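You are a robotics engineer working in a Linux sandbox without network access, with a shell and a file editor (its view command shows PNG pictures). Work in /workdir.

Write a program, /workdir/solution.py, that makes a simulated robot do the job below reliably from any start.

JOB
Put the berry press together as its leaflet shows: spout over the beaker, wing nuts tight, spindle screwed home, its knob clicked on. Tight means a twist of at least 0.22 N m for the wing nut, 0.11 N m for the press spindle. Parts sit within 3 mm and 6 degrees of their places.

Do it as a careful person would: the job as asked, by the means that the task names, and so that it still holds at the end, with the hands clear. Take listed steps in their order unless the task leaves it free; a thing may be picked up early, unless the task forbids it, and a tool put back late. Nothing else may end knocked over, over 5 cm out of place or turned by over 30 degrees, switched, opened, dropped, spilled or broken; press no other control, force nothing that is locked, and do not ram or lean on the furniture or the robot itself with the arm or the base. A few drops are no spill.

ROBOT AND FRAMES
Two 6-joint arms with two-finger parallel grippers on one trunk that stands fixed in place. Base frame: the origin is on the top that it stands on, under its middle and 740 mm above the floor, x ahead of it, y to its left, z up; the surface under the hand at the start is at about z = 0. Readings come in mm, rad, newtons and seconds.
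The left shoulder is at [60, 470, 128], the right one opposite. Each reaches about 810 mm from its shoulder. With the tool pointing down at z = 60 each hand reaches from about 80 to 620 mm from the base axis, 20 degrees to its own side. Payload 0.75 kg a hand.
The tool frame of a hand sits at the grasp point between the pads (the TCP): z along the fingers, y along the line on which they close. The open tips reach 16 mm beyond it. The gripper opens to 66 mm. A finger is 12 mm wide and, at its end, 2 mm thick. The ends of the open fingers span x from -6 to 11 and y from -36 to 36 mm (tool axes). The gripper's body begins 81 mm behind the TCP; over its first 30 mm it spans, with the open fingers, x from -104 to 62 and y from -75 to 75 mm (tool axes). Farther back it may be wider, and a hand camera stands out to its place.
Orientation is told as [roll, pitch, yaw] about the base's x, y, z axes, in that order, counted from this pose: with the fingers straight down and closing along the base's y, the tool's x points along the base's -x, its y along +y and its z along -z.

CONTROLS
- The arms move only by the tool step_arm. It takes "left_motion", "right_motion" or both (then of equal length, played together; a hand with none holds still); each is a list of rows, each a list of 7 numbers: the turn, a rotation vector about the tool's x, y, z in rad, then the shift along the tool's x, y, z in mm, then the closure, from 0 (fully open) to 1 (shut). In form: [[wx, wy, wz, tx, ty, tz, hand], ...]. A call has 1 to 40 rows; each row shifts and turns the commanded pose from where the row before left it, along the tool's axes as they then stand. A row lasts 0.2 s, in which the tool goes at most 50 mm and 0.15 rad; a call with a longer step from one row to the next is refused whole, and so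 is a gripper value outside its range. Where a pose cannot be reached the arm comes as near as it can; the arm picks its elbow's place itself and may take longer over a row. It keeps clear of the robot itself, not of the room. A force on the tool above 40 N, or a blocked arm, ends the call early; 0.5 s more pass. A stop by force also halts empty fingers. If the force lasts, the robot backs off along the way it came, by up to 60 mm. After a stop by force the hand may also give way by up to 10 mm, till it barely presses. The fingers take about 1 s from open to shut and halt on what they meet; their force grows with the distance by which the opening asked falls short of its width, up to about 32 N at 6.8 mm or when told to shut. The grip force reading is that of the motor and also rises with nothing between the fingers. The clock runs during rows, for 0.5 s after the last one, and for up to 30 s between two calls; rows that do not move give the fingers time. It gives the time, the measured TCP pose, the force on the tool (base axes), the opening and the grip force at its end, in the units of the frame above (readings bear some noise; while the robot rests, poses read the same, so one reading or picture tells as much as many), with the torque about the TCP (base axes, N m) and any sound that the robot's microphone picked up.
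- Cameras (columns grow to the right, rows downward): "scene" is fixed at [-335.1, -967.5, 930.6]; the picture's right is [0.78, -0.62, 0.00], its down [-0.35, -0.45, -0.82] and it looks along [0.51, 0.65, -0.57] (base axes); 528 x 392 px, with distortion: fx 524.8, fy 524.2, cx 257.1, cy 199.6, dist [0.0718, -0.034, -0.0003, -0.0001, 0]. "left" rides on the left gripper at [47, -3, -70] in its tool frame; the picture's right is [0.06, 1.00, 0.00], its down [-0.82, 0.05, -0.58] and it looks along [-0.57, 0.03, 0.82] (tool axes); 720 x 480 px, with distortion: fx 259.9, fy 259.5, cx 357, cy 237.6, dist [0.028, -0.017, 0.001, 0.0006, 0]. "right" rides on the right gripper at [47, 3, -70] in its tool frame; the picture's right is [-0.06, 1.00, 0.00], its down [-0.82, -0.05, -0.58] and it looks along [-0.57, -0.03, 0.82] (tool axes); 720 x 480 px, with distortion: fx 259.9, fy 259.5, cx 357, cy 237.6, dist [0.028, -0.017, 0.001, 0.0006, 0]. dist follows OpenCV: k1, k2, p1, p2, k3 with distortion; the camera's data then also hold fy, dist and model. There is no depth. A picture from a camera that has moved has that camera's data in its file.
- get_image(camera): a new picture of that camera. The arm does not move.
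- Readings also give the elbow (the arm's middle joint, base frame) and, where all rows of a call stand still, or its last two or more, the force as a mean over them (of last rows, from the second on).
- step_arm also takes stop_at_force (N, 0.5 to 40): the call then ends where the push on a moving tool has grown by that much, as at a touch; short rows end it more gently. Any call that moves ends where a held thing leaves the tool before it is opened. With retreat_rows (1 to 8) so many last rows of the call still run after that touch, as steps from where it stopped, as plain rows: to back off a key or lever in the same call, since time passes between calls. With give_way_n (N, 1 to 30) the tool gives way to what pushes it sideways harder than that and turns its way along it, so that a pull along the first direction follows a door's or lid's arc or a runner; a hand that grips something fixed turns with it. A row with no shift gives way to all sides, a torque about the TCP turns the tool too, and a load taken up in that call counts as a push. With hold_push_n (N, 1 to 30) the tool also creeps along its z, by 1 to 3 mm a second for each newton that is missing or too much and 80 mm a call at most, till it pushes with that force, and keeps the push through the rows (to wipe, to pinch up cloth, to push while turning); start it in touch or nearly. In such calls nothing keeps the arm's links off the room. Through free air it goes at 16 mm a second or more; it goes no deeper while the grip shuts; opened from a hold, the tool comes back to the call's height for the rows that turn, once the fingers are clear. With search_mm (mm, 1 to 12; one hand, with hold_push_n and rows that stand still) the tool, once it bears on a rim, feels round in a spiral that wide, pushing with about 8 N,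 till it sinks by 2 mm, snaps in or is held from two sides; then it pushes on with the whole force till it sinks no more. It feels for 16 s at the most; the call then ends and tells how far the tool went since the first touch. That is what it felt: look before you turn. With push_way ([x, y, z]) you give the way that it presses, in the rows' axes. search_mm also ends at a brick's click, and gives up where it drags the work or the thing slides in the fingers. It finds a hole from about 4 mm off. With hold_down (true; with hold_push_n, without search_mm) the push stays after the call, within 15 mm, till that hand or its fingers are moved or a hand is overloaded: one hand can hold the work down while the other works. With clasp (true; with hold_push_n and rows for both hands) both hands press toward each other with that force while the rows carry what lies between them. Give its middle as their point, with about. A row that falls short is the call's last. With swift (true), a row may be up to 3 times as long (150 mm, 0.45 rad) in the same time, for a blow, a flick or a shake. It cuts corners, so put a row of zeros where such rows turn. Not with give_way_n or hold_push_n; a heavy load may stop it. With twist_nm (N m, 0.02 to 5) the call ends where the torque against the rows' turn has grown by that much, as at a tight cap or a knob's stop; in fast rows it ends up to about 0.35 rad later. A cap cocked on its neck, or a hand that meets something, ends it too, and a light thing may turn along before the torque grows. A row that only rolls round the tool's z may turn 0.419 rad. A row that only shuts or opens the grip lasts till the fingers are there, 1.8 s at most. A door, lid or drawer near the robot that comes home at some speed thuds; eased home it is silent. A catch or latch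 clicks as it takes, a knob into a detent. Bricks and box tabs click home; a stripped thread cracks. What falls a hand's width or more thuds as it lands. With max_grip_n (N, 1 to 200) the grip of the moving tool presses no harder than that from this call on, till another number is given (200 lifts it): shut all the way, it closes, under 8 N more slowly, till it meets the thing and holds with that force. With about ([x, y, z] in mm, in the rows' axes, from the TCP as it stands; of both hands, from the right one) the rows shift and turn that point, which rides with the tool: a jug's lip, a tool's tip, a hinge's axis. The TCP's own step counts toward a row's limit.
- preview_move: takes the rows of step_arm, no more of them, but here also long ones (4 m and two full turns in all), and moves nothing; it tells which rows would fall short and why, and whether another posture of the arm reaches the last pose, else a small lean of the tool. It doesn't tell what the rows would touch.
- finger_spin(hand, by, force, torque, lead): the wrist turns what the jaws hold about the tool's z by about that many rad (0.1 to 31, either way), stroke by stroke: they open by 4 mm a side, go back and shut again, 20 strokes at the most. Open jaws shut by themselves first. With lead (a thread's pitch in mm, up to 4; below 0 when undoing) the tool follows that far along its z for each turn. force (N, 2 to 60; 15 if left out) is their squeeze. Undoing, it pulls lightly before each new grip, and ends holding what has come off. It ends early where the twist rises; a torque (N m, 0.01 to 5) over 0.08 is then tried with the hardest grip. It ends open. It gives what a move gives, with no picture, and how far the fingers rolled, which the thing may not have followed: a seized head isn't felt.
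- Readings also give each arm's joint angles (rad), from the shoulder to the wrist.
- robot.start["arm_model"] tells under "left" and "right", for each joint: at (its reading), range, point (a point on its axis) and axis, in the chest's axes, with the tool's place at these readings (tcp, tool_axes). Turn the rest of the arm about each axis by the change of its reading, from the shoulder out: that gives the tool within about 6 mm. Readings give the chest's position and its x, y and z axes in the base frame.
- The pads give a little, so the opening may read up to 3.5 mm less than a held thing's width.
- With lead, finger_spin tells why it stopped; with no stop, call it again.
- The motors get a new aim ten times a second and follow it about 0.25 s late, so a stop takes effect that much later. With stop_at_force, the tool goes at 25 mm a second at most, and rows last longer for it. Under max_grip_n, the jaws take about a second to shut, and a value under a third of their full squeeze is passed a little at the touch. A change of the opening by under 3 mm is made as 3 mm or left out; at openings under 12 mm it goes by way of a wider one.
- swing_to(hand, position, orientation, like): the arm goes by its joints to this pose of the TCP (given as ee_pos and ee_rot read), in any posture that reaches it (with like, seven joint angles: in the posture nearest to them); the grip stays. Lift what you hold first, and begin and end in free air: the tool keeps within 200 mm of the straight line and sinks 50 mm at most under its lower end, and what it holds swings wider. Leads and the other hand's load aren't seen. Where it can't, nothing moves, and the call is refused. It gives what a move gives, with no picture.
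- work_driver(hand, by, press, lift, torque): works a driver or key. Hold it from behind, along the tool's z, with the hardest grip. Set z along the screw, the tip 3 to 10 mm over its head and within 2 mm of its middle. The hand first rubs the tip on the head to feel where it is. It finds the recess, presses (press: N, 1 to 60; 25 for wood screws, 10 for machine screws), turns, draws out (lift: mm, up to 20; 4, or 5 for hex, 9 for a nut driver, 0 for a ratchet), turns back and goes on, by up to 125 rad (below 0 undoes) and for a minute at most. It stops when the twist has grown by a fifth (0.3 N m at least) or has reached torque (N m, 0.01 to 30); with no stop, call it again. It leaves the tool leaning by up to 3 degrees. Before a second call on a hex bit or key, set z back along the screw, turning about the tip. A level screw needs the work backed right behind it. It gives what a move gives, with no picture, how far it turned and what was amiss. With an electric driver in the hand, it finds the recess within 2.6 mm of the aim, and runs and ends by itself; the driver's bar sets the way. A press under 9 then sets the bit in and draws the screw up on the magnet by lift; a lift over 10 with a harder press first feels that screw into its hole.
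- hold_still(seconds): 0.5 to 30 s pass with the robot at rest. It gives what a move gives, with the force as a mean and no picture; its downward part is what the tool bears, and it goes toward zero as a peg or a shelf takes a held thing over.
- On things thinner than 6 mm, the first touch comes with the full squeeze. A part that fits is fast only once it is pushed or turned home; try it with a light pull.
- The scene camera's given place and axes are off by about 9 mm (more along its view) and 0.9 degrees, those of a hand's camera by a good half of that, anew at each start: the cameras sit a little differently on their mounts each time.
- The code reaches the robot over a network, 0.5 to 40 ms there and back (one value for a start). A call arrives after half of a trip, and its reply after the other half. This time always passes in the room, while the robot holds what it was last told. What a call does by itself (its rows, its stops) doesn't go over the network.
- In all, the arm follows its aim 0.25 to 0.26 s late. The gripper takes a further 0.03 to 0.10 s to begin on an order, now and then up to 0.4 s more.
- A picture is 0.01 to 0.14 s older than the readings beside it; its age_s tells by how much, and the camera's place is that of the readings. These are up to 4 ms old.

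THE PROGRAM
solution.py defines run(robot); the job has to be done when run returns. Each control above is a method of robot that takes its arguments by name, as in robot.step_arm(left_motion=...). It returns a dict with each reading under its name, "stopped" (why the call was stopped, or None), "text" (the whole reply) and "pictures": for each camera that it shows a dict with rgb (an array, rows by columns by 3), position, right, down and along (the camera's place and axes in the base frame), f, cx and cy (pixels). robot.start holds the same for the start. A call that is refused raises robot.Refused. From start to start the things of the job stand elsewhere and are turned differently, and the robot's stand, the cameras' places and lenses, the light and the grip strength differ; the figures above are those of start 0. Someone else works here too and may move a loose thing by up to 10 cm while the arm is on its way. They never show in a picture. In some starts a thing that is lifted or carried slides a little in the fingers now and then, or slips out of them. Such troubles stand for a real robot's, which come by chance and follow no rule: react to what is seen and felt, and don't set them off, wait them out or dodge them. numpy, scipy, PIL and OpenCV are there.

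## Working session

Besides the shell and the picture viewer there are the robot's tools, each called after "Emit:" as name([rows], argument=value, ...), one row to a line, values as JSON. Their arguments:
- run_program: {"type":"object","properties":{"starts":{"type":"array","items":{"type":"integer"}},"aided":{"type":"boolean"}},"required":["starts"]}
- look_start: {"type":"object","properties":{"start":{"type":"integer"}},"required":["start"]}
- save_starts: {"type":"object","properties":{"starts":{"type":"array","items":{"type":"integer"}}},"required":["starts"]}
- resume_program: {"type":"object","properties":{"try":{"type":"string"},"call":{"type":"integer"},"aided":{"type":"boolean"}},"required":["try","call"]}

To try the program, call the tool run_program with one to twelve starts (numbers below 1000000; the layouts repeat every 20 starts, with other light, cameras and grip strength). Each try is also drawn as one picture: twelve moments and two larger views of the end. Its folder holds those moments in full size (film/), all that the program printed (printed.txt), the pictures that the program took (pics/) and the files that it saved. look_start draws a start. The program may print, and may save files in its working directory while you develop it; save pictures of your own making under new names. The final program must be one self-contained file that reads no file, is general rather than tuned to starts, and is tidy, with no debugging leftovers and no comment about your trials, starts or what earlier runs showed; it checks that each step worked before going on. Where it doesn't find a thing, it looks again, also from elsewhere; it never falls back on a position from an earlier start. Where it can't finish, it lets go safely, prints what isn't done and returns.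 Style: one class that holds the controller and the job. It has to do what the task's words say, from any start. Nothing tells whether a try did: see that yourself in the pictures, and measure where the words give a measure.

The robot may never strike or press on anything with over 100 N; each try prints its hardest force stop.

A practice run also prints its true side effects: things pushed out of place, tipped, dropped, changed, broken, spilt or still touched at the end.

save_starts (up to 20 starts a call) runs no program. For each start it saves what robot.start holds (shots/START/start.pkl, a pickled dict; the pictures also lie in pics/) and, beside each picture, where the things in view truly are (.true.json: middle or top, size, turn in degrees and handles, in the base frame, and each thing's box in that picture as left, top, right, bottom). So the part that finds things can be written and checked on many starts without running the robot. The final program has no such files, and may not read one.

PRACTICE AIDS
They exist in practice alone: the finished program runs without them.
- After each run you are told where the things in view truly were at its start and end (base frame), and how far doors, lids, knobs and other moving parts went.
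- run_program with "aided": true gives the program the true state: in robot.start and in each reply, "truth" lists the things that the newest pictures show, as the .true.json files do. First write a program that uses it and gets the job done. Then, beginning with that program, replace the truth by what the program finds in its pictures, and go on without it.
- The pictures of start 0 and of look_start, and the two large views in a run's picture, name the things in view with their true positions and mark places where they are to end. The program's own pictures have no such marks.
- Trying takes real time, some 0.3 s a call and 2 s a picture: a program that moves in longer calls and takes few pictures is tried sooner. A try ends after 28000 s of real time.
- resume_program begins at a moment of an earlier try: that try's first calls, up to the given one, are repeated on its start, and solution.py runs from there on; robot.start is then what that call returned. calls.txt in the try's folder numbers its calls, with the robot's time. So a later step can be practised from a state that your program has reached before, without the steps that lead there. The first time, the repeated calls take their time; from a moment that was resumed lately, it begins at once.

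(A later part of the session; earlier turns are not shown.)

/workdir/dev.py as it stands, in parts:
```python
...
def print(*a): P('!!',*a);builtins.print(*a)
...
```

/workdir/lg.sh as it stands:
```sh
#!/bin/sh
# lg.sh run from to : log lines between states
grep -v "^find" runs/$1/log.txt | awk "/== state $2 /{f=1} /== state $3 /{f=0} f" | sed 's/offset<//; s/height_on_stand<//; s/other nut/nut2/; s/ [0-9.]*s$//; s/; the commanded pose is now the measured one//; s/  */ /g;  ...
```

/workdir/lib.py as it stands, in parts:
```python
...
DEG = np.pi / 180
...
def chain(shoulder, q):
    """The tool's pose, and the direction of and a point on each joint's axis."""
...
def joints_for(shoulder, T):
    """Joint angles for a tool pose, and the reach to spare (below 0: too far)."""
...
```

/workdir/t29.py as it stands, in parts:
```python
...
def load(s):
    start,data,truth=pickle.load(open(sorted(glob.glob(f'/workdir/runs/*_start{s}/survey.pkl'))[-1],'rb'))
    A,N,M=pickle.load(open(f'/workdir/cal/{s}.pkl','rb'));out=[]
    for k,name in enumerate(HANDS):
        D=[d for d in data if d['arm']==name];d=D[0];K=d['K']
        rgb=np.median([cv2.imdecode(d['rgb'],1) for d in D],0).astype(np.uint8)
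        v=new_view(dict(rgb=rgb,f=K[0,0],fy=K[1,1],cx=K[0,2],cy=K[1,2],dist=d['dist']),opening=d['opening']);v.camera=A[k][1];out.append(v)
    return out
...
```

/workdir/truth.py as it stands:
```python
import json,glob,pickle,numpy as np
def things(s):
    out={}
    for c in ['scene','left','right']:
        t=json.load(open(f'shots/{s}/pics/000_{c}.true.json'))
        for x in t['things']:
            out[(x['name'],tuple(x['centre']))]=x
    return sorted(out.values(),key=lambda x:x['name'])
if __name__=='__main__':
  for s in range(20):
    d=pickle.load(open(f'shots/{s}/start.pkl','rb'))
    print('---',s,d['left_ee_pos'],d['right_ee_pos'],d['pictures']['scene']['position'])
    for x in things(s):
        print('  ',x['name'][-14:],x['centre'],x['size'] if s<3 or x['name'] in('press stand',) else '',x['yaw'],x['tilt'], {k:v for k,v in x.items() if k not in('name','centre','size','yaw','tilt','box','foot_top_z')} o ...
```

```bash
cd /workdir && ls runs | tail -8; sh lg.sh 022_start6 6 8 150 | head -120
```

```text
019_start19
020_start3
020_start6
021_start3
022_start1
022_start2
022_start3
022_start6
== state 6 nut call 179 real 702
plan right cost 1.36 w 39.4 pick lean 37 place lean 50 halfway False
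183 t388 r take nut sc 0.60/92 w55.9 at [194.7 -172. 15.7] tilt 89.1 err [1.7 -3. -1.3] tilt 90
185 t391 r take nut sc 0.61/114 w55.9 at [194.7 -172. 15.7] tilt 89.4 err [1.7 -3. -1.3] tilt 90
189 t397 r take nut sc 0.62/123 w38.9 at [195.3 -174.3 55.5] tilt 93.4 err [1.3 -3.3 -1.5] tilt 90 slid 1.1mm 3.6deg
192 t410 r put nut sc 0.63/125 w38.9 off [1.7 0.5 24.8] tilt 1.8 yaw -120 | st 0.58/29 err [2.1 -0.7 2.6] tilt 4 slid 1.6mm 2.2deg
194 t412 r put nut sc 0.63/124 w38.9 off [-0.5 -0.1 12.1] tilt 1.0 yaw -119 | st 0.62/32 err [1.6 -0.4 1.9] tilt 2 slid 1.2mm 1.3deg
196 t414 r enters nut sc 0.64/123 w38.9 off [-0.4 0.6 10.3] tilt 0.8 yaw -119 | st 0.59/31 err [1.7 -0.8 2.1] tilt 1 slid 1.2mm 1.8deg
199 t421 r enters nut sc 0.67/90 w38.9 off [-0.1 0.2 4.2] tilt 8.1 yaw -120 | st 0.56/22 err [0.5 -0.3 1. ] tilt 7 slid 1.1mm 9.9deg
201 t424 r put nut sc 0.67/92 w38.9 off [0.4 -0.5 0.9] tilt 3.5 yaw -120 | st 0.56/22 err [0.6 0.3 1.7] tilt 0 slid 1.3mm 13.8deg
204 t429 r confirm_seat nut sc 0.67/94 w49.7 off [1. -1. 1.4] tilt 2.1 yaw -121 | st 0.59/26 err [1.5 -0.4 2.2] tilt 0
205 t429 r confirm_seat nut sc 0.67/95 w49.7 off [0.2 -0.5 1.1] tilt 0.0 yaw -121 | st 0.58/26 err [1. -0.1 1.9] tilt 0
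209 t442 l tighten_nut nut sc 0.64/94 w50.2 off [-0.4 -0.4 2.1] tilt 0.1 yaw -121 | st 0.51/297 err [0.5 -0. 2.9] tilt 0
 twist 0.1 False -18->134 w 24.3 tz -0.04 err [0.3 2.7 1.5]
216 t467 l tighten_nut nut sc 0.56/114 w50.0 off [-0. -0.2 1.5] tilt 0.5 yaw -39 | st 0.60/117 err [0.7 0. 2.4] tilt 0
 twist 0.1 False -100->134 w 24.0 tz -0.08 err [-1.7 -1.6 -1.2]
223 t494 l tighten_nut nut sc 0.60/122 w49.7 off [0.2 -0.3 1.1] tilt 0.5 yaw -49 | st 0.60/118 err [0.9 -1.1 3. ] tilt 0
 twist 0.1 False -90->134 w 24.6 tz -0.03 err [0.3 2.3 1.8]
230 t518 l tighten_nut nut sc 0.58/124 w49.7 off [0.1 -0.3 0.3] tilt 0.5 yaw -41 | st 0.59/115 err [0.8 -1.1 2.1] tilt 0
 twist 0.1 False -98->135 w 24.3 tz -0.06 err [-0.8 -0.8 -0. ]
237 t544 l tighten_nut nut sc 0.60/122 w50.2 off [0.2 -0.2 -0.8] tilt 0.6 yaw -49 | st 0.59/123 err [0.8 -1. 2. ] tilt 0
 twist 0.1 False -90->134 w 23.2 tz -0.04 err [-0.8 2.3 3.4]
244 t569 l tighten_nut nut sc 0.58/122 w50.2 off [0.2 -0.3 -1.4] tilt 0.5 yaw -41 | st 0.58/123 err [0.9 -1.1 1.4] tilt 0
 twist 0.1 False -98->134 w 24.0 tz -0.04 err [-0.9 -1.7 -0.5]
251 t595 l tighten_nut nut sc 0.62/124 w50.0 off [0.4 -0.3 -2.1] tilt 0.6 yaw -52 | st 0.61/125 err [1.1 -1.1 1.8] tilt 0
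 twist 0.1 False -88->134 w 23.2 tz -0.09 err [-0.6 2.8 2.7]
258 t619 l tighten_nut nut sc 0.60/122 w50.2 off [0.3 -0.3 -2.4] tilt 0.5 yaw -41 | st 0.63/126 err [1. -1.1 2.4] tilt 0
 twist 0.1 False -98->134 w 23.2 tz 0.01 err [1.7 1.7 0.8]
265 t644 l tighten_nut nut sc 0.60/121 w50.2 off [0.4 -0.3 -3.1] tilt 0.5 yaw -47 | st 0.64/123 err [1. -1.1 1.7] tilt 0
 twist 0.1 False -92->134 w 23.5 tz -0.03 err [0.2 2.5 1.7]
272 t671 l tighten_nut nut sc 0.61/123 w50.2 off [0.3 -0.3 -3.5] tilt 0.5 yaw -41 | st 0.60/126 err [0.9 -1.1 2.3] tilt 0
 twist 0.1 False -98->135 w 23.2 tz -0.04 err [1.2 1.9 0.1]
279 t695 l tighten_nut nut sc 0.62/122 w50.0 off [0.5 -0.4 -3.8] tilt 0.5 yaw -47 | st 0.61/125 err [1.1 -1.2 3.1] tilt 0
 twist 0.1 False -92->134 w 24.0 tz -0.05 err [1.4 3.1 -2.3]
286 t720 l tighten_nut nut sc 0.60/127 w50.0 off [0.6 -0.4 -4.2] tilt 0.5 yaw -44 | st 0.61/126 err [1.2 -1.3 2.7] tilt 0
 twist 0.1 False -95->135 w 23.8 tz -0.04 err [-0. 1.5 0.8]
293 t745 l tighten_nut nut sc 0.60/122 w50.5 off [0.6 -0.4 -4.7] tilt 0.5 yaw -44 | st 0.59/126 err [1.2 -1.3 3.1] tilt 0
 # 296 ['stopped in row 23 (left hand): the torque grew by the amount asked']
 twist 0.1 True -95->35 w 24.0 tz -0.00 err [-2.3 0.5 -0.2]
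 twist 0.31 False 35->62 w 24.8 tz -0.67 err [-0.5 -1.5 4.2]
300 t774 l tighten_nut nut sc 0.60/122 w49.7 off [-0. -0.1 -6. ] tilt 0.3 yaw 35 | st 0.56/315 err [-0.4 -0.9 1.9] tilt 0
 # 303 ['stopped in row 19 (left hand): the torque grew by the amount asked']
 twist 0.1 True 5->61 w 25.1 tz 0.04 err [-1.7 -2.3 3.8]
 # 304 ['stopped in row 5 (left hand): the torque grew by the amount asked']
 twist 0.31 True 61->61 w 25.1 tz -0.01 err [-1.5 -1.9 3.8]
307 t788 l tighten_nut nut sc 0.55/123 w50.2 off [-0.4 -0.1 -5.6] tilt 0.3 yaw 34 | st 0.53/368 err [-0.7 -1. 2.3] tilt 0
== state 7 nut call 308 real 1390
plan left cost 1.31 w 39.4 pick lean 37 place lean 50 halfway False
311 t801 l take nut2 sc 0.64/105 w55.1 at [256.3 -195.3 16.7] tilt 88.8 err [3.3 -1.3 -0.3] tilt 90
313 t804 l take nut2 sc 0.60/133 w55.1 at [255.8 -195. 16.7] tilt 89.7 err [2.8 -1. -0.3] tilt 90
319 t812 l take nut2 sc 0.55/138 w38.9 at [256.4 -195. 61.3] tilt 89.5 err [3.4 0. -0.7] tilt 90 slid 1.0mm 0.6deg
322 t824 l put nut2 sc 0.67/135 w38.9 off [1.2 0.2 31.5] tilt 1.7 yaw 60 | st 0.66/154 err [0.9 1. -0.4] tilt 1 slid 1.2mm 1.2deg
324 t827 l put nut2 sc 0.66/135 w38.9 off [0.3 0.5 22.6] tilt 1.4 yaw 60 | st 0.69/148 err [1. 1.3 -0.3] tilt 1 slid 1.3mm 1.3deg
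326 t830 l enters nut2 sc 0.62/135 w38.9 off [0.1 0.5 6. ] tilt 0.8 yaw 60 | st 0.65/150 err [0.9 1.3 -0.9] tilt 0 slid 1.4mm 1.6deg
329 t838 l enters nut2 sc 0.65/136 w38.9 off [0.8 -2.1 9.2] tilt 0.2 yaw 60 | st 0.70/135 err [0.7 1.9 0.3] tilt 1 slid 1.3mm 1.2deg
332 t846 l enters nut2 sc 0.65/135 w38.9 off [0.9 -1.3 9.3] tilt 0.6 yaw 60 | st 0.71/136 err [0.7 1.7 0.4] tilt 0 slid 1.2mm 1.3deg
334 t848 l put nut2 sc 0.65/135 w38.9 off [-0. 1.2 21.3] tilt 0.9 yaw 60 | st 0.69/141 err [0.8 2. 0.4] tilt 1 slid 1.2mm 1.6deg
336 t850 l put nut2 sc 0.65/135 w38.9 off [-0.6 -0.6 16.4] tilt 0.1 yaw 60 | st 0.69/138 err [0.3 1.2 0.5] tilt 1 slid 1.3mm 1.4deg
338 t853 l enters nut2 sc 0.64/135 w38.9 off [-0.7 -0.8 10.5] tilt 0.6 yaw 60 | st 0.67/140 err [0.1 1. 0.6] tilt 0 slid 1.2mm 1.4deg
341 t861 l enters nut2 sc 0.64/136 w38.9 off [0.2 0.2 5.3] tilt 1.5 yaw 60 | st 0.67/144 err [-0.2 0.9 0.4] tilt 1 slid 1.4mm 2.5deg
343 t863 l put nut2 sc 0.62/131 w38.9 off [0.5 0.8 2.9] tilt 0.6 yaw 60 | st 0.65/148 err [0.5 1.7 -0. ] tilt 1 slid 1.6mm 1.6deg
345 t866 l put nut2 sc 0.63/133 w38.9 off [-0.4 0. 4.1] tilt 1.4 yaw 60 | st 0.67/148 err [0.3 0.7 0.2] tilt 0 slid 1.5mm 2.2deg
347 t868 l put nut2 sc 0.66/136 w38.9 off [0.8 -0.6 19.8] tilt 0.3 yaw 60 | st 0.68/145 err [-0.3 1.3 0.8] tilt 1 slid 1.4mm 2.0deg
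349 t870 l put nut2 sc 0.64/136 w38.9 off [-0.7 -1.3 20.4] tilt 0.6 yaw 60 | st 0.67/138 err [0.2 1.4 0.4] tilt 0 slid 1.4mm 2.1deg
351 t872 l put nut2 sc 0.64/137 w38.9 off [-0.2 1.5 11.1] tilt 0.2 yaw 60 | st 0.65/149 err [-0.4 1.3 0.2] tilt 1 slid 1.5mm 2.4deg
353 t874 l put nut2 sc 0.65/136 w38.9 off [1.2 -1.1 14.6] tilt 0.4 yaw 60 | st 0.65/141 err [0.2 0.8 0.7] tilt 1 slid 1.5mm 2.0deg
355 t876 l put nut2 sc 0.64/137 w38.9 off [-0.5 -0.8 15.6] tilt 0.5 yaw 60 | st 0.67/137 err [0.4 0.9 0.7] tilt 1 slid 1.6mm 2.3deg
357 t879 l enters nut2 sc 0.61/132 w38.9 off [-0.6 0.7 0.9] tilt 0.3 yaw 60 | st 0.63/159 err [-0.7 1.4 1. ] tilt 0 slid 1.3mm 2.5deg
359 t881 l put nut2 sc 0.61/132 w38.9 off [-0.6 0.9 1. ] tilt 0.3 yaw 60 | st 0.62/159 err [-0.8 1.6 1.1] tilt 0 slid 1.2mm 2.5deg
362 t886 l confirm_seat nut2 sc 0.70/99 w49.7 off [-0.4 1.2 1.5] tilt 2.2 yaw 60 | st 0.66/210 err [-0.9 1.8 1.6] tilt 0
363 t886 l confirm_seat nut2 sc 0.68/98 w49.7 off [-0.3 0.7 0.3] tilt 0.0 yaw 60 | st 0.66/210 err [-0.4 1.4 0.4] tilt 0
367 t902 r tighten_nut nut2 sc 0.63/99 w49.7 off [0.1 0.8 1.4] tilt 0.2 yaw 60 | st 0.68/295 err [0. 1.5 1.4] tilt 0
 twist 0.1 False -95->134 w 25.1 tz -0.05 err [0.2 -2.9 3. ]
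374 t929 r tighten_nut nut2 sc 0.62/116 w50.2 off [0.6 1. 1.9] tilt 0.4 yaw 64 | st 0.66/289 err [0.5 1.6 2. ] tilt 0
 twist 0.1 False -99->134 w 23.2 tz -0.06 err [0.8 -0.2 -5.4]
381 t957 r tighten_nut nut2 sc 0.61/103 w50.2 off [0.8 1.6 1.4] tilt 0.4 yaw 54 | st 0.68/271 err [0.6 2.1 2.5] tilt 0
 twist 0.1 False -89->134 w 25.4 tz -0.02 err [-1.5 -1.8 4.1]
388 t984 r tighten_nut nut2 sc 0.65/117 w50.2 off [1. 1.6 1.1] tilt 0.4 yaw 66 | st 0.68/303 err [0.8 2.1 2.2] tilt 0
 twist 0.1 False -101->135 w 23.0 tz -0.02 err [1.7 -0.9 -4. ]
395 t1012 r tighten_nut nut2 sc 0.62/102 w50.0 off [1.1 1.8 0.3] tilt 0.4 yaw 53 | st 0.66/292 err [0.9 2.2 2.4] tilt 0
 twist 0.1 False -88->134 w 23.2 tz -0.08 err [-0.4 -2.3 4.9]
402 t1039 r tighten_nut nut2 sc 0.63/119 w50.2 off [1.2 1.9 -0.1] tilt 0.4 yaw 63 | st 0.67/300 err [1. 2.4 3.1] tilt 0
 twist 0.1 False -98->134 w 22.7 tz -0.04 err [-0.3 0.2 -6. ]
409 t1065 r tighten_nut nut2 sc 0.64/104 w49.7 off [1.1 2.2 -0.5] tilt 0.4 yaw 56 | st 0.68/291 err [1. 2.6 2.7] tilt 0
 twist 0.1 False -91->135 w 24.6 tz -0.00 err [2.3 -0.8 9.4]
416 t1092 r tighten_nut nut2 sc 0.64/119 w49.7 off [1. 1.8 -1.4] tilt 0.3 yaw 101 | st 0.67/292 err [0.8 2.1 2.8] tilt 0
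 twist 0.1 False -136->134 w 24.8 tz -0.07 err [0.5 -1.5 -0.5]
423 t1123 r tighten_nut nut2 sc 0.60/121 w50.0 off [1.2 1.7 -2.1] tilt 0.3 yaw 61 | st 0.67/288 err [1. 2. 3.2] tilt 0
 twist 0.1 False -96->134 w 25.1 tz -0.03 err [0.3 -2.3 3.1]
430 t1148 r tighten_nut nut2 sc 0.64/117 w50.2 off [1.4 1.5 -2.6] tilt 0.3 yaw 63 | st 0.68/312 err [1.2 1.9 2.7] tilt 0
 twist 0.1 False -97->135 w 22.4 tz -0.04 err [1.2 -1.2 -8.1]
437 t1176 r tighten_nut nut2 sc 0.61/101 w50.5 off [1.3 1.8 -3.2] tilt 0.3 yaw 55 | st 0.68/309 err [2. 2.2 3. ] tilt 0
 twist 0.1 False -90->135 w 24.3 tz -0.07 err [0.5 -2.7 3.2]
444 t1204 r tighten_nut nut2 sc 0.60/117 w50.2 off [1.5 1.6 -3.3] tilt 0.3 yaw 62 | st 0.68/313 err [2.2 2. 2.9] tilt 0
 # 447 ['stopped in row 40 (right hand): the torque grew by the amount asked']
 twist 0.1 True -97->132 w 24.3 tz -0.05 err [0.5 -0.1 -2.5]
 twist 0.31 False 132->163 w 23.8 tz -0.01 err [-0.2 -1.2 16.6]
452 t1241 r tighten_nut nut2 sc 0.61/101 w49.7 off [1.7 0.9 -4.8] tilt 0.2 yaw 61 | st 0.68/315 err [2.4 1.3 2.5] tilt 0
 # 455 ['stopped in row 11 (right hand): the torque grew by the amount asked']
 twist 0.1 True -96->-37 w 25.4 tz -0.04 err [1.5 2.8 2.1]
 twist 0.31 False -37->-11 w 26.7 tz -0.78 err [1.8 2.2 4.4]
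459 t1266 r tighten_nut nut2 sc 0.58/109 w49.7 off [1.7 0.7 -5. ] tilt 0.3 yaw -146 | st 0.68/332 err [1.4 1.1 2.3] tilt 0
 # 462 ['stopped in row 12 (right hand): the torque grew by the amount asked']
 twist 0.1 True -69->-15 w 24.8 tz -0.13 err [2.7 2.1 1. ]
 twist 0.31 False -15->17 w 24.0 tz 0.01 err [1.6 -5.5 7.4]
466 t1287 r tighten_nut nut2 sc 0.59/108 w50.2 off [1.6 0.1 -5.3] tilt 0.2 yaw -147 | st 0.65/393 err [1.3 0.7 2. ] tilt 0
 # 469 ['stopped in row 11 (right hand): the torque grew by the amount asked']
 twist 0.1 True -67->-18 w 24.3 tz -0.13 err [1.8 3. -0.7]
 # 470 ['stopped in row 12 (right hand): the torque grew by the amount asked']
 twist 0.31 True -18->-15 w 25.1 tz -0.21 err [1. 3.7 -1. ]
473 t1305 r tighten_nut nut2 sc 0.56/114 w50.0 off [1.6 0.6 -5.1] tilt 0.2 yaw -148 | st 0.68/326 err [1.2 1.2 2.1] tilt 0
```

```bash
cd /workdir && cat lay.py | head -40; python3 lay.py | cut -c1-330
```

```text
from truth import *
ab={'berry press board':'bd','berry press leaflet':'lf','press stand':'ST','juice beaker':'bk','juice pan':'pan','drain disc':'di','stave basket':'ba','pressing plate':'pl','cross bar':'bar','wing nut':'N','press spindle':'sp','spindle knob':'kn','spindle block':'bl'}
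for s in range(20):
    L=[]
    for x in things(s):
        n=ab.get(x['name'],x['name']);c=x['centre']
        L.append(f"{n}({c[0]:.0f},{c[1]:.0f}"+(f",{c[2]:.0f}" if n in('N','sp') else '')+")"+(f"y{x['yaw']:.0f}" if n in('ST','pan','bar','N','sp') else '')+(f"t{x['tilt']:.0f}" if x['tilt'] and n!='lf' else ''))
    print(s,' '.join(L))
0 bd(347,-73) lf(614,246) bar(325,-308)y-90 di(256,135) bk(240,273) pan(407,122)y-90 sp(349,249,21)y-83t80 ST(342,-73)y-90 pl(479,-420) bl(441,239) kn(232,-306) ba(422,-258) N(505,-19,11)y-161t72 N(205,-89,17)y126t90
1 bd(332,-14) lf(610,280) bar(319,-250)y-88 di(209,161) bk(259,326) pan(385,183)y-88 sp(415,301,58)y-88 ST(327,-14)y-88 pl(454,-325) bl(415,301) kn(238,-346) ba(414,-196) N(200,-145,17)y97t90 N(204,-239,17)y118t90
2 lf(607,225) bar(322,-381)y-88t5 di(194,101) bk(172,334)t16 pan(381,171)y-88 sp(327,328,19)y107t71 ST(235,-65)y2t1 pl(454,-312) bl(412,289) kn(198,-357) ba(409,-208) N(272,-242,17)y84t90 N(274,-321,17)y84t90
3 bd(280,26) lf(559,336) bar(257,-209)y-90 di(148,197) bk(208,386)t22 pan(341,221)y-90 sp(302,333,21)y157t80 ST(275,26)y-90 pl(440,-309)t13 bl(376,338) kn(159,-266) ba(354,-159) N(139,-69,17)y104t90 N(184,-210,17)y8t90
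4 lf(615,274) bar(318,-255)y-90 di(181,327)t12 bk(298,338)t24 pan(400,175)y-90 sp(377,280,21)y61t80 ST(335,-20)y-90 pl(409,-379)t15 bl(435,292) kn(185,-366)t17 ba(473,-213) N(183,-257,9)y60t90 N(259,-315,17)y4t90
5 bd(340,80) lf(610,380) bar(318,-155)y-90 di(214,337) bk(229,444)t17 pan(393,283)y-84 sp(353,379,21)y131t80 ST(335,80)y-90 pl(412,-251) bl(435,392) kn(178,-260)t14 ba(448,-106) N(179,174,11)y125 N(230,-186,17)y-167t90
6 bd(327,61) lf(595,412) bar(344,-236)y-82 di(244,222) bk(235,398) pan(384,256)y-89 sp(185,221,19)y117t98 ST(322,60)y-89 pl(434,-235) bl(417,374) kn(205,-259) ba(440,-119) N(193,-169,17)y-105t90 N(252,-194,17)y-159t90
7 bd(288,22) lf(562,357) bar(261,-213)y-91 di(149,193) bk(300,353) pan(353,215)y-91 sp(390,332,58)y-91 ST(283,22)y-91 pl(414,-285) bl(390,332) kn(182,-276) ba(359,-165) N(145,-68,17)y-171t90 N(411,14,17)y-92t90
8 bd(331,35) lf(608,368) bar(337,-324)y98t5 di(235,226) bk(294,396)t20 pan(388,231)y-89 sp(379,368,20)y84t75 ST(326,35)y-89 pl(302,-138) bl(421,349) kn(196,-275) ba(410,-148) N(393,-277,17)y-94t90 N(210,-180,17)y-54t90
9 bd(316,-1) lf(615,267) bar(276,-234)y-94 di(187,201) bk(280,328) pan(391,189)y-94 sp(188,301,19)y172t71 ST(308,-6)y84 pl(453,-342)t12 bl(435,303) kn(363,-351) ba(393,-218) N(219,-242,17)y0t90 N(470,-117,9)y96t132
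10 bd(342,-88) lf(619,269) bar(308,-414)y-86 di(256,101) bk(248,246) pan(400,107)y-90 sp(202,174,21)y-155t80 ST(337,-88)y-90 pl(413,-398) bl(435,224) kn(191,-388)t19 ba(419,-273) N(197,-151,17)y98t90 N(202,-313,17)y93t90
11 bd(333,141) lf(610,430) bar(306,-94)y-91 di(214,314) bk(265,419) pan(398,334)y-91 sp(372,466,21)y117t78 ST(328,141)y-91 pl(432,-205) bl(435,451) kn(197,-200) ba(404,-46) N(168,174,11)y89 N(468,39,17)y80t90
12 bd(333,80) lf(618,370) bar(318,-156)y-88 di(243,267) bk(235,364) pan(387,276)y-88 sp(324,420,21)y140t80 ST(328,79)y-88 pl(493,101)t14 bl(419,394) kn(180,-182)t15 ba(413,-103) N(252,-103,17)y-145t90 N(205,1,17)y84t90
13 bd(329,34) bar(303,-290)y113 di(185,215) bk(260,378) pan(389,229)y-90 sp(395,489,13)y141t80 ST(262,37)y87 pl(423,-255) bl(424,345) kn(197,-291) ba(465,-144) N(468,42,17)y-86t90 N(340,-113,17)y-117t90
14 lf(620,222) bar(291,-346)y-91 di(215,80) bk(182,183)t19 pan(403,109)y-91 sp(389,257,19)y87t71 ST(335,-85)y-91 pl(466,-420) bl(440,225) kn(222,-425) ba(399,-276) N(359,-384,17)y25t90 N(200,-331,17)y147t90
15 bd(340,80) lf(615,373) bar(298,-165)y-89 di(248,249) bk(198,410) pan(400,275)y-90 sp(357,393,21)y43t80 ST(335,80)y-90 pl(506,-264)t11 bl(435,392) kn(181,-128)t15 ba(415,-105) N(180,120,11)y-144t117 N(206,-225,17)y177t90
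16 bd(339,77) lf(611,367) bar(309,-212)y-73 di(501,35)t11 bk(176,168)t22 pan(341,273)y105 sp(476,159,21)y81t78 ST(334,77)y-88 pl(494,-236) bl(424,392) kn(182,-94)t14 ba(436,-103) N(225,-159,17)y15t90 N(200,-235,17)y-83t90
17 bd(333,27) lf(605,312) bar(308,-208)y-91 di(208,195) bk(179,309)t25 pan(396,221)y-91 sp(472,321,24)y83t89 ST(328,27)y-91 pl(434,-333)t15 bl(432,338) kn(199,-317) ba(406,-159) N(184,-215,17)y-171t90 N(255,-241,17)y-112t90
18 bd(280,-35) lf(560,280) bar(270,-345)y-88 di(136,148) bk(173,299) pan(332,163)y-88 sp(298,277,21)y-104t80 ST(275,-35)y-88 pl(427,-335) bl(362,281) kn(246,-192) ba(363,-216) N(324,-300,17)y65t90 N(152,-149,17)y-76t90
19 bd(281,-23) lf(564,269) bar(149,-252)y145 di(137,163) bk(205,303) pan(336,173)y-89 sp(430,13,15)y-168t90 ST(276,-24)y-89 pl(404,-324) bl(368,291) kn(194,-380)t19 ba(361,-206) N(143,-110,17)y111t90 N(315,-295,17)y63t90
```

```bash
cd /workdir && sed -n '365,396p' runs/022_start6/replies.txt | sed "s/'right_motion'/r/; s/\['truth.*//; s/'max_grip_n'/g/" | cut -c1-190; sed -n 5,8p runs/022_start6/calls.txt | cut -c1-300; ls runs/022_start6 | grep -v '^o0' | head -40
```

```text
365 step_arm {'left_motion': 18} 894.8 [263.9, 424.3, 325.3] [-0.117, 0.138, -0.023] F [4.1, -0.8, 3.1] T [-0.05, -0.14, 0.0] w 49.7 0.1 []
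366 step_arm {r: 32} 901.8 [350.6, -33.0, 252.9] [-0.138, -0.016, 2.705] F [-6.1, -9.2, -5.7] T [0.1, -0.11, -0.04] w 49.7 0.1 []
367 get_image {'camera': 'right'} None None None F None T None w None None 
368 step_arm {r: 6} 904.5 [350.0, -31.7, 229.9] [-0.136, -0.012, 2.694] F [6.4, 8.0, 4.1] T [-0.13, 0.18, 0.02] w 49.7 0.0 []
369 step_arm {r: 2, g: 15} 906.2 [349.8, -31.5, 229.1] [-0.134, -0.009, 2.697] F [4.7, 7.2, 3.4] T [-0.02, 0.09, 0.04] w 25.1 0.1 []
370 step_arm {r: 40, 'twist_nm': 0.1} 917.6 [350.9, -32.6, 229.9] [0.08, 0.113, -1.305] F [-0.7, -2.2, -2.1] T [-0.05, 0.0, 0.05] w 25.1 0.2 []
371 step_arm {r: 2, g: 200} 919.0 [350.3, -30.6, 228.1] [0.082, 0.115, -1.306] F [5.3, 7.9, 3.5] T [-0.12, 0.16, 0.04] w 50.2 0.2 []
372 step_arm {r: 40} 927.7 [349.5, -31.2, 232.1] [-0.143, 0.0, 2.772] F [-2.6, -4.7, -3.0] T [0.1, -0.09, -0.01] w 50.2 0.1 []
373 step_arm {r: 3} 928.9 [349.2, -30.7, 231.8] [-0.145, 0.005, 2.825] F [1.9, 1.3, 0.4] T [-0.07, -0.02, -0.03] w 50.2 0.0 []
374 get_image {'camera': 'right'} None None None F None T None w None None 
375 step_arm {r: 4} 931.2 [351.3, -31.2, 228.8] [-0.141, -0.003, 2.77] F [-0.1, -1.2, 0.9] T [-0.13, -0.01, 0.01] w 50.2 0.1 []
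376 step_arm {r: 2, g: 15} 932.9 [351.5, -31.1, 225.4] [-0.129, -0.005, 2.768] F [-4.1, -5.3, -2.6] T [0.03, -0.11, -0.03] w 25.7 0.0 []
377 step_arm {r: 40, 'twist_nm': 0.1} 945.9 [352.7, -30.6, 222.1] [0.066, 0.103, -1.307] F [0.2, 1.4, 3.3] T [-0.15, 0.17, 0.07] w 23.2 1.2 []
378 step_arm {r: 2, g: 200} 947.0 [353.1, -29.8, 222.2] [0.068, 0.107, -1.313] F [1.8, 3.1, 2.4] T [-0.12, 0.12, 0.0] w 50.2 0.1 []
379 step_arm {r: 40} 955.6 [353.3, -30.1, 221.8] [-0.124, -0.007, 2.764] F [-1.9, -0.9, -1.1] T [0.14, -0.01, -0.03] w 50.2 0.0 []
380 step_arm {r: 3} 956.7 [353.3, -29.8, 221.7] [-0.126, 0.0, 2.824] F [-0.4, 0.2, 0.3] T [0.06, -0.14, -0.01] w 50.2 0.0 []
381 get_image {'camera': 'right'} None None None F None T None w None None 
382 step_arm {r: 8} 959.8 [351.5, -31.4, 222.4] [-0.118, -0.029, 2.588] F [5.2, 8.1, 1.0] T [-0.02, -0.06, -0.01] w 50.2 0.1 []
383 step_arm {r: 2, g: 15} 961.7 [349.9, -31.7, 222.9] [-0.115, -0.03, 2.59] F [0.1, -0.1, -2.1] T [0.18, -0.06, 0.04] w 25.1 0.1 []
384 step_arm {r: 40, 'twist_nm': 0.1} 973.1 [350.3, -32.0, 230.1] [0.077, 0.11, -1.303] F [-1.0, -2.1, -2.4] T [0.12, -0.11, 0.02] w 25.4 0.5 []
385 step_arm {r: 2, g: 200} 974.4 [350.3, -31.5, 230.4] [0.078, 0.112, -1.311] F [3.6, 5.9, 3.6] T [-0.11, 0.16, 0.04] w 50.2 0.1 []
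386 step_arm {r: 40} 983.0 [349.8, -31.6, 230.0] [-0.136, -0.004, 2.775] F [0.8, 2.6, 0.5] T [-0.04, 0.04, -0.02] w 50.2 0.0 []
387 step_arm {r: 3} 984.1 [350.4, -31.5, 229.3] [-0.136, 0.005, 2.824] F [-2.0, -3.9, -4.1] T [0.18, -0.03, 0.01] w 50.2 0.0 []
388 get_image {'camera': 'right'} None None None F None T None w None None 
389 step_arm {r: 3} 986.3 [352.7, -30.4, 223.1] [-0.127, 0.0, 2.798] F [-5.3, -7.1, -3.0] T [-0.02, -0.07, 0.01] w 50.2 0.0 []
390 step_arm {r: 2, g: 15} 988.0 [352.7, -30.2, 223.1] [-0.129, 0.0, 2.794] F [-5.3, -5.9, -2.9] T [-0.01, -0.08, -0.06] w 25.4 0.0 []
391 step_arm {r: 40, 'twist_nm': 0.1} 1001.4 [353.4, -31.3, 221.4] [0.065, 0.103, -1.316] F [-5.0, -7.7, -5.3] T [0.15, -0.05, 0.03] w 23.0 0.9 []
392 step_arm {r: 2, g: 200} 1002.8 [353.8, -30.6, 223.2] [0.068, 0.107, -1.316] F [-2.4, -3.2, -2.0] T [0.04, -0.02, 0.02] w 50.0 0.1 []
393 step_arm {r: 40} 1011.3 [353.5, -30.1, 223.2] [-0.127, -0.009, 2.752] F [-4.2, -7.5, -4.3] T [0.13, -0.05, 0.0] w 50.0 0.1 []
394 step_arm {r: 3} 1012.5 [353.7, -29.9, 223.4] [-0.129, -0.002, 2.806] F [-0.6, -1.4, 0.5] T [0.0, 0.05, 0.0] w 50.0 0.1 []
395 get_image {'camera': 'right'} None None None F None T None w None None 
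396 step_arm {r: 8} 1015.6 [353.0, -28.7, 224.1] [-0.136, -0.031, 2.569] F [6.7, 10.4, 3.8] T [-0.04, 0.0, 0.01] w 50.0 0.1 []
5 16.5 s step_arm
6 18.7 s step_arm
7 20.6 s step_arm
8 21.7 s step_arm
calls.txt
film
film.png
log.txt
obs.pkl
pics
printed.txt
replies.txt
solution.py
state_0.pkl
state_1.pkl
state_2.pkl
state_3.pkl
state_4.pkl
state_5.pkl
state_6.pkl
state_7.pkl
state_8.pkl
state_9.pkl
```

```bash
cd /workdir && cat > t33.py <<'E'
import pickle,sys,numpy as np
from lib import *
np.set_printoptions(precision=2,suppress=True,linewidth=220)
def stream(run):
    f=open(f'runs/{run}/obs.pkl','rb')
    while True:
        try: yield pickle.load(f)
        except EOFError: return
if __name__=='__main__':
    run=sys.argv[1];a,b=int(sys.argv[2]),int(sys.argv[3]);prev=None
    for n,snap,an,tn,spread,ap,truth in stream(run):
        if not a<=n<=b: continue
        d=pickle.loads(snap);arm=[x for x in d['arms'] if x.name==an][0]
        q=np.array(d['reading'][an+'_joint angles'])[[0,1,3,4,5,6]]*arm.signs-[0,0,np.pi/2,0,0,0]
        qc,spare=joints_for(arm.shoulder,arm.aim)
        T,axes,points=chain(arm.shoulder,q)
        lever=(axes*np.cross(T[:3,3]-110*T[:3,2]-points,-Z)).sum(1)/100
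        print(n,an[0],f'sp{spare:.0f} lv',lever[1:3].round(1),'e',((qc-q)/DEG)[:5],'dq',((q-prev)/DEG)[:5].round(1) if prev is not None else '','way',arm.way[:5].round(0).astype(int),'miss',((arm.goal-q-arm.offsets-arm.noise)/DEG)[:5].round(1))
        prev=q
E
python3 t33.py 022_start6 318 402
```

```text
319 l sp41 lv [6.1 3.5] e [-0.12 -2.13  0.63 -0.79 -0.85] dq  way [-1 -1 -1 -1  1] miss [-0.   0.3  0.4 -0.3 -0.7]
322 l sp37 lv [5.3 3.2] e [-0.15  0.33  0.28 -0.44 -0.04] dq [ 31.5 -15.4  -1.6 -54.3  42.6] way [-1  1  1 -1 -1] miss [0.  0.8 0.3 0.1 0.2]
324 l sp40 lv [5.3 3.2] e [ 0.2   0.25  0.3  -0.36  0.02] dq [ 0.2  0.2  1.6 -0.7 -0.5] way [ 1  1  1 -1 -1] miss [0.  0.7 0.3 0.1 0.2]
326 l sp44 lv [5.3 3.1] e [ 0.12  0.33  0.49 -0.29 -0.13] dq [ 0.   0.6  1.8 -0.2 -0.7] way [ 1  1  1 -1 -1] miss [-0.   0.2  0.3  0.1 -0.1]
329 l sp41 lv [5.3 3.1] e [ 0.17  0.13 -0.21 -0.18  0.1 ] dq [-0.2  0.2 -0.8  0.   0.7] way [ 0  1 -1  0  1] miss [ 0.2  0.4  0.2  0.1 -0. ]
332 l sp43 lv [5.3 3.1] e [ 0.31 -0.21  0.27 -0.38  0.02] dq [ 0.  -0.4  0.7  0.2 -0.8] way [1 0 0 0 1] miss [ 0.1  0.3  0.5 -0.1 -0.1]
334 l sp37 lv [5.3 3.1] e [ 0.18  0.23 -0.08 -0.28 -0.02] dq [ 0.1  0.3 -3.1  0.8  1.8] way [ 1  1 -1  1  1] miss [-0.   0.1  0.6 -0.1 -0.1]
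336 l sp39 lv [5.3 3.1] e [ 0.21  0.37  0.4  -0.4   0.04] dq [ 0.   0.2  0.6 -0.4  0.1] way [ 1  1  1 -1  1] miss [ 0.   0.3  0.2 -0.  -0.1]
338 l sp44 lv [5.3 3.1] e [ 0.14 -1.57  0.78 -0.38 -0.49] dq [ 0.  -0.5  2.3 -0.3 -1.5] way [ 1 -1  1 -1 -1] miss [-0.   0.4  0.4  0.  -0.4]
341 l sp43 lv [5.3 3.1] e [-0.    0.11 -0.03 -0.3  -0.02] dq [-0.1  0.3  0.1  0.3 -0.4] way [ 0  1 -1  0  1] miss [-0.   0.1  0.4 -0.  -0.1]
343 l sp39 lv [5.3 3.1] e [-0.27  0.48 -0.22  0.07 -0.02] dq [ 0.   1.1 -1.8  0.4  1.4] way [-1  1 -1  1  1] miss [-0.1  0.2  0.4  0.3 -0.1]
345 l sp46 lv [5.3 3.1] e [ 0.14 -1.48  0.88 -0.26 -0.35] dq [ 0.1 -1.2  2.4 -0.8 -1.5] way [ 1 -1  1 -1 -1] miss [ 0.   0.5  0.5  0.1 -0.3]
347 l sp33 lv [5.3 3.1] e [-0.04  0.33 -0.2  -0.26  0.02] dq [-0.1  1.5 -5.8  0.7  3.7] way [ 0  1 -1  1  1] miss [ 0.   0.   0.4 -0.1 -0. ]
349 l sp37 lv [5.3 3.1] e [ 0.13 -1.53  0.8  -0.22 -0.48] dq [ 0.  -0.8  1.3  0.1 -0.6] way [ 0 -1  1  1 -1] miss [ 0.   0.5  0.4 -0.  -0.4]
351 l sp37 lv [5.3 3.1] e [ 0.19  0.36  0.51 -0.3  -0.2 ] dq [ 0.1  0.6  0.6  0.  -0.6] way [ 1  1  1  0 -1] miss [-0.  -0.1 -0.2 -0.   0.2]
353 l sp34 lv [5.3 3.1] e [ 0.05  0.31 -0.09 -0.44 -0.07] dq [-0.3  0.4 -1.4  0.1  0.9] way [-1  1 -1  0  1] miss [ 0.2 -0.1  0.5 -0.1 -0.1]
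355 l sp37 lv [5.3 3.1] e [ 0.18 -1.27  0.43 -0.36 -0.23] dq [ 0.2 -0.9  1.5 -0.1 -0.8] way [ 1 -1  1 -1 -1] miss [-0.1  0.4 -0.2  0.   0. ]
357 l sp40 lv [5.3 3.1] e [ 0.17  0.5   0.07 -0.27  0.04] dq [ 0.1  0.5  1.7 -0.2 -1. ] way [ 1  1  1 -1 -1] miss [-0.   0.1 -0.4  0.1  0.3]
359 l sp42 lv [5.3 3.1] e [-0.13 -0.32  0.88 -0.3  -0.62] dq [ 0.   0.   0.1 -0.1  0. ] way [-1  0  1 -1 -1] miss [-0.1 -0.   0.4  0.1 -0.4]
362 l sp33 lv [5.2 3.1] e [ 0.06 -1.41 -0.19 -0.13 -0.17] dq [ 3.8 -1.2 -3.5 -0.4  5.9] way [ 1 -1 -1 -1  1] miss [-0.1 -0.1  0.1  0.2 -0.1]
363 l sp33 lv [5.2 3.1] e [ 0.06 -1.41 -0.19 -0.13 -0.17] dq [0. 0. 0. 0. 0.] way [ 1 -1 -1 -1  1] miss [-0.1 -0.1  0.1  0.2 -0.1]
367 r sp11 lv [5.1 2.9] e [ 0.17  0.09 -1.72  0.12  0.55] dq [ 95.5   0.6 -15.1  49.2  14.4] way [ 1  1 -1 -1 -1] miss [ 0.   0.5 -1.   0.2  0.8]
374 r sp22 lv [5.1 3. ] e [-0.01 -0.68 -0.99  0.13  0.17] dq [ 0.3 -2.6  8.9 -0.3 -6.6] way [ 1 -1  1 -1 -1] miss [-0.1  0.9 -0.6  0.1  0.3]
381 r sp21 lv [5.2 3. ] e [-0.01 -0.55 -1.21  0.12  0.52] dq [-0.3  1.4 -0.6  0.1  0.2] way [-1  1 -1  1  1] miss [ 0.1 -0.6  0.  -0.   0.1]
388 r sp22 lv [5.1 3. ] e [-0.01 -1.01 -1.38  0.37  0.49] dq [ 0.2 -1.2  0.7 -0.2 -0.1] way [ 1 -1  1  1  1] miss [-0.1  0.6 -0.6  0.2  0.1]
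395 r sp21 lv [5.2 3. ] e [ 0.02 -0.88 -0.78  0.18  0.19] dq [-0.3  1.2 -1.   0.2  0.2] way [-1  1  0  1  1] miss [ 0.2 -0.6  0.5 -0.1 -0.2]
402 r sp22 lv [5.1 3. ] e [ 0.05 -1.28 -1.07  0.14  0.26] dq [ 0.2 -1.1  0.9  0.  -0.3] way [ 1 -1  1  0 -1] miss [-0.1  0.5 -0.2 -0.  -0. ]
```

```bash
cd /workdir && cat > t34.py <<'E'
from t33 import *
import re
rows=[]
for run in ['022_start6','022_start3','022_start1','022_start2']:
    who={int(l.split()[0]):l.split()[3] for l in open(f'runs/{run}/log.txt') if re.match(r'\d+ t\d+ ',l)}
    prev={};last=-9
    for n,snap,an,tn,spread,ap,truth in stream(run):
        d=pickle.loads(snap);arm=[x for x in d['arms'] if x.name==an][0]
        q=np.array(d['reading'][an+'_joint angles'])[[0,1,3,4,5,6]]*arm.signs-[0,0,np.pi/2,0,0,0]
        qc,spare=joints_for(arm.shoulder,arm.aim)
        T,axes,points=chain(arm.shoulder,q)
        lever=(axes*np.cross(T[:3,3]-110*T[:3,2]-points,-Z)).sum(1)/100
        w=who.get(n,'')
        dq=q-prev.get(an,q*0+9);prev[an]=q
        if n==last+1 or 'enters' in w or 'height' in w: last=n;continue
        last=n
        ok=(abs(arm.way)==1)&((dq*arm.way>0.15*DEG)|(abs(dq).max()>10*DEG))
        rows.append((run[-1],an[0],n,w,spare,lever,arm.way.copy(),ok,(qc-q)/DEG,q))
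pickle.dump(rows,open('servo.pkl','wb'))
print(len(rows))
for j in range(6):
    print('joint',j+1)
    for key in sorted({r[:2] for r in rows}):
        R=[r for r in rows if r[:2]==key and r[7][j] and r[4]>25]
        if len(R)<8: continue
        w=np.array([r[6][j] for r in R]);lv=np.array([r[5][j] for r in R]);e=np.array([r[8][j] for r in R])
        A=np.c_[w,lv] if j in(1,2,3,4) else np.c_[w,w*0+1]
        if j==1: A=np.c_[w*abs(lv),lv]
        x=np.linalg.lstsq(A,e,rcond=None)[0]
        print('  ',key,len(R),x,'res',np.round(np.std(e-A@x),2),'mad',np.round(np.median(abs(e-A@x)),2))
E
python3 t34.py
```

```text
407
joint 1
   ('1', 'l') 22 [ 0.08 -0.12] res 0.13 mad 0.05
   ('1', 'r') 62 [0.07 0.01] res 0.15 mad 0.09
   ('2', 'l') 17 [0.14 0.01] res 0.1 mad 0.07
   ('2', 'r') 34 [0.32 0.31] res 0.36 mad 0.21
   ('3', 'l') 30 [0.14 0.07] res 0.14 mad 0.07
   ('3', 'r') 25 [ 0.11 -0.25] res 0.27 mad 0.13
   ('6', 'l') 20 [0.12 0.02] res 0.1 mad 0.06
   ('6', 'r') 24 [ 0.14 -0.24] res 0.61 mad 0.24
joint 2
   ('1', 'l') 29 [ 0.17 -0.24] res 0.38 mad 0.22
   ('1', 'r') 88 [ 0.19 -0.22] res 0.46 mad 0.35
   ('2', 'l') 20 [ 0.16 -0.24] res 0.15 mad 0.07
   ('2', 'r') 39 [ 0.17 -0.47] res 0.48 mad 0.31
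   ('3', 'l') 43 [ 0.16 -0.18] res 0.38 mad 0.37
   ('3', 'r') 32 [ 0.21 -0.2 ] res 0.52 mad 0.31
   ('6', 'l') 42 [ 0.15 -0.17] res 0.38 mad 0.41
   ('6', 'r') 31 [ 0.17 -0.21] res 0.37 mad 0.23
joint 3
   ('1', 'l') 32 [ 0.42 -0.08] res 0.41 mad 0.22
   ('1', 'r') 104 [0.47 0.14] res 0.66 mad 0.51
   ('2', 'l') 24 [ 0.5 -0.2] res 0.23 mad 0.09
   ('2', 'r') 47 [ 0.32 -0.18] res 0.5 mad 0.34
   ('3', 'l') 43 [ 0.41 -0.06] res 0.31 mad 0.23
   ('3', 'r') 33 [ 0.5  -0.15] res 0.34 mad 0.23
   ('6', 'l') 46 [ 0.31 -0.04] res 0.41 mad 0.28
   ('6', 'r') 34 [ 0.42 -0.11] res 0.4 mad 0.22
joint 4
   ('1', 'l') 22 [-0.07 -7.21] res 0.43 mad 0.18
   ('1', 'r') 83 [ 0.16 -0.65] res 0.34 mad 0.2
   ('2', 'l') 18 [ 0.05 -0.51] res 0.1 mad 0.07
   ('2', 'r') 37 [ 0.38 11.24] res 2.36 mad 0.65
   ('3', 'l') 33 [ 0.11 -0.31] res 0.18 mad 0.12
   ('3', 'r') 30 [-0.03 -0.26] res 0.33 mad 0.2
   ('6', 'l') 25 [-0.01 -0.14] res 0.25 mad 0.19
   ('6', 'r') 25 [ 0.09 -0.15] res 0.27 mad 0.18
joint 5
   ('1', 'l') 32 [ 0.21 -0.79] res 0.23 mad 0.19
   ('1', 'r') 106 [ 0.3  -0.62] res 0.4 mad 0.38
   ('2', 'l') 23 [ 0.2  -0.21] res 0.21 mad 0.13
   ('2', 'r') 49 [0.1  0.32] res 0.52 mad 0.86
   ('3', 'l') 45 [ 0.17 -0.45] res 0.24 mad 0.16
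   ('3', 'r') 34 [ 0.19 -0.21] res 0.22 mad 0.13
   ('6', 'l') 45 [ 0.12 -0.36] res 0.29 mad 0.15
   ('6', 'r') 34 [0.25 0.03] res 0.43 mad 0.13
joint 6
   ('1', 'l') 29 [ 0.01 -0.14] res 0.31 mad 0.16
   ('1', 'r') 92 [0.24 0.08] res 0.53 mad 0.31
   ('2', 'l') 23 [0.14 0.02] res 0.2 mad 0.16
   ('2', 'r') 43 [0.3 1.7] res 2.63 mad 1.43
   ('3', 'l') 39 [0.25 0.01] res 0.19 mad 0.12
   ('3', 'r') 35 [ 0.05 -0.23] res 0.58 mad 0.24
   ('6', 'l') 36 [0.07 0.19] res 0.19 mad 0.11
   ('6', 'r') 28 [ 0.22 -0.59] res 0.9 mad 0.53
```

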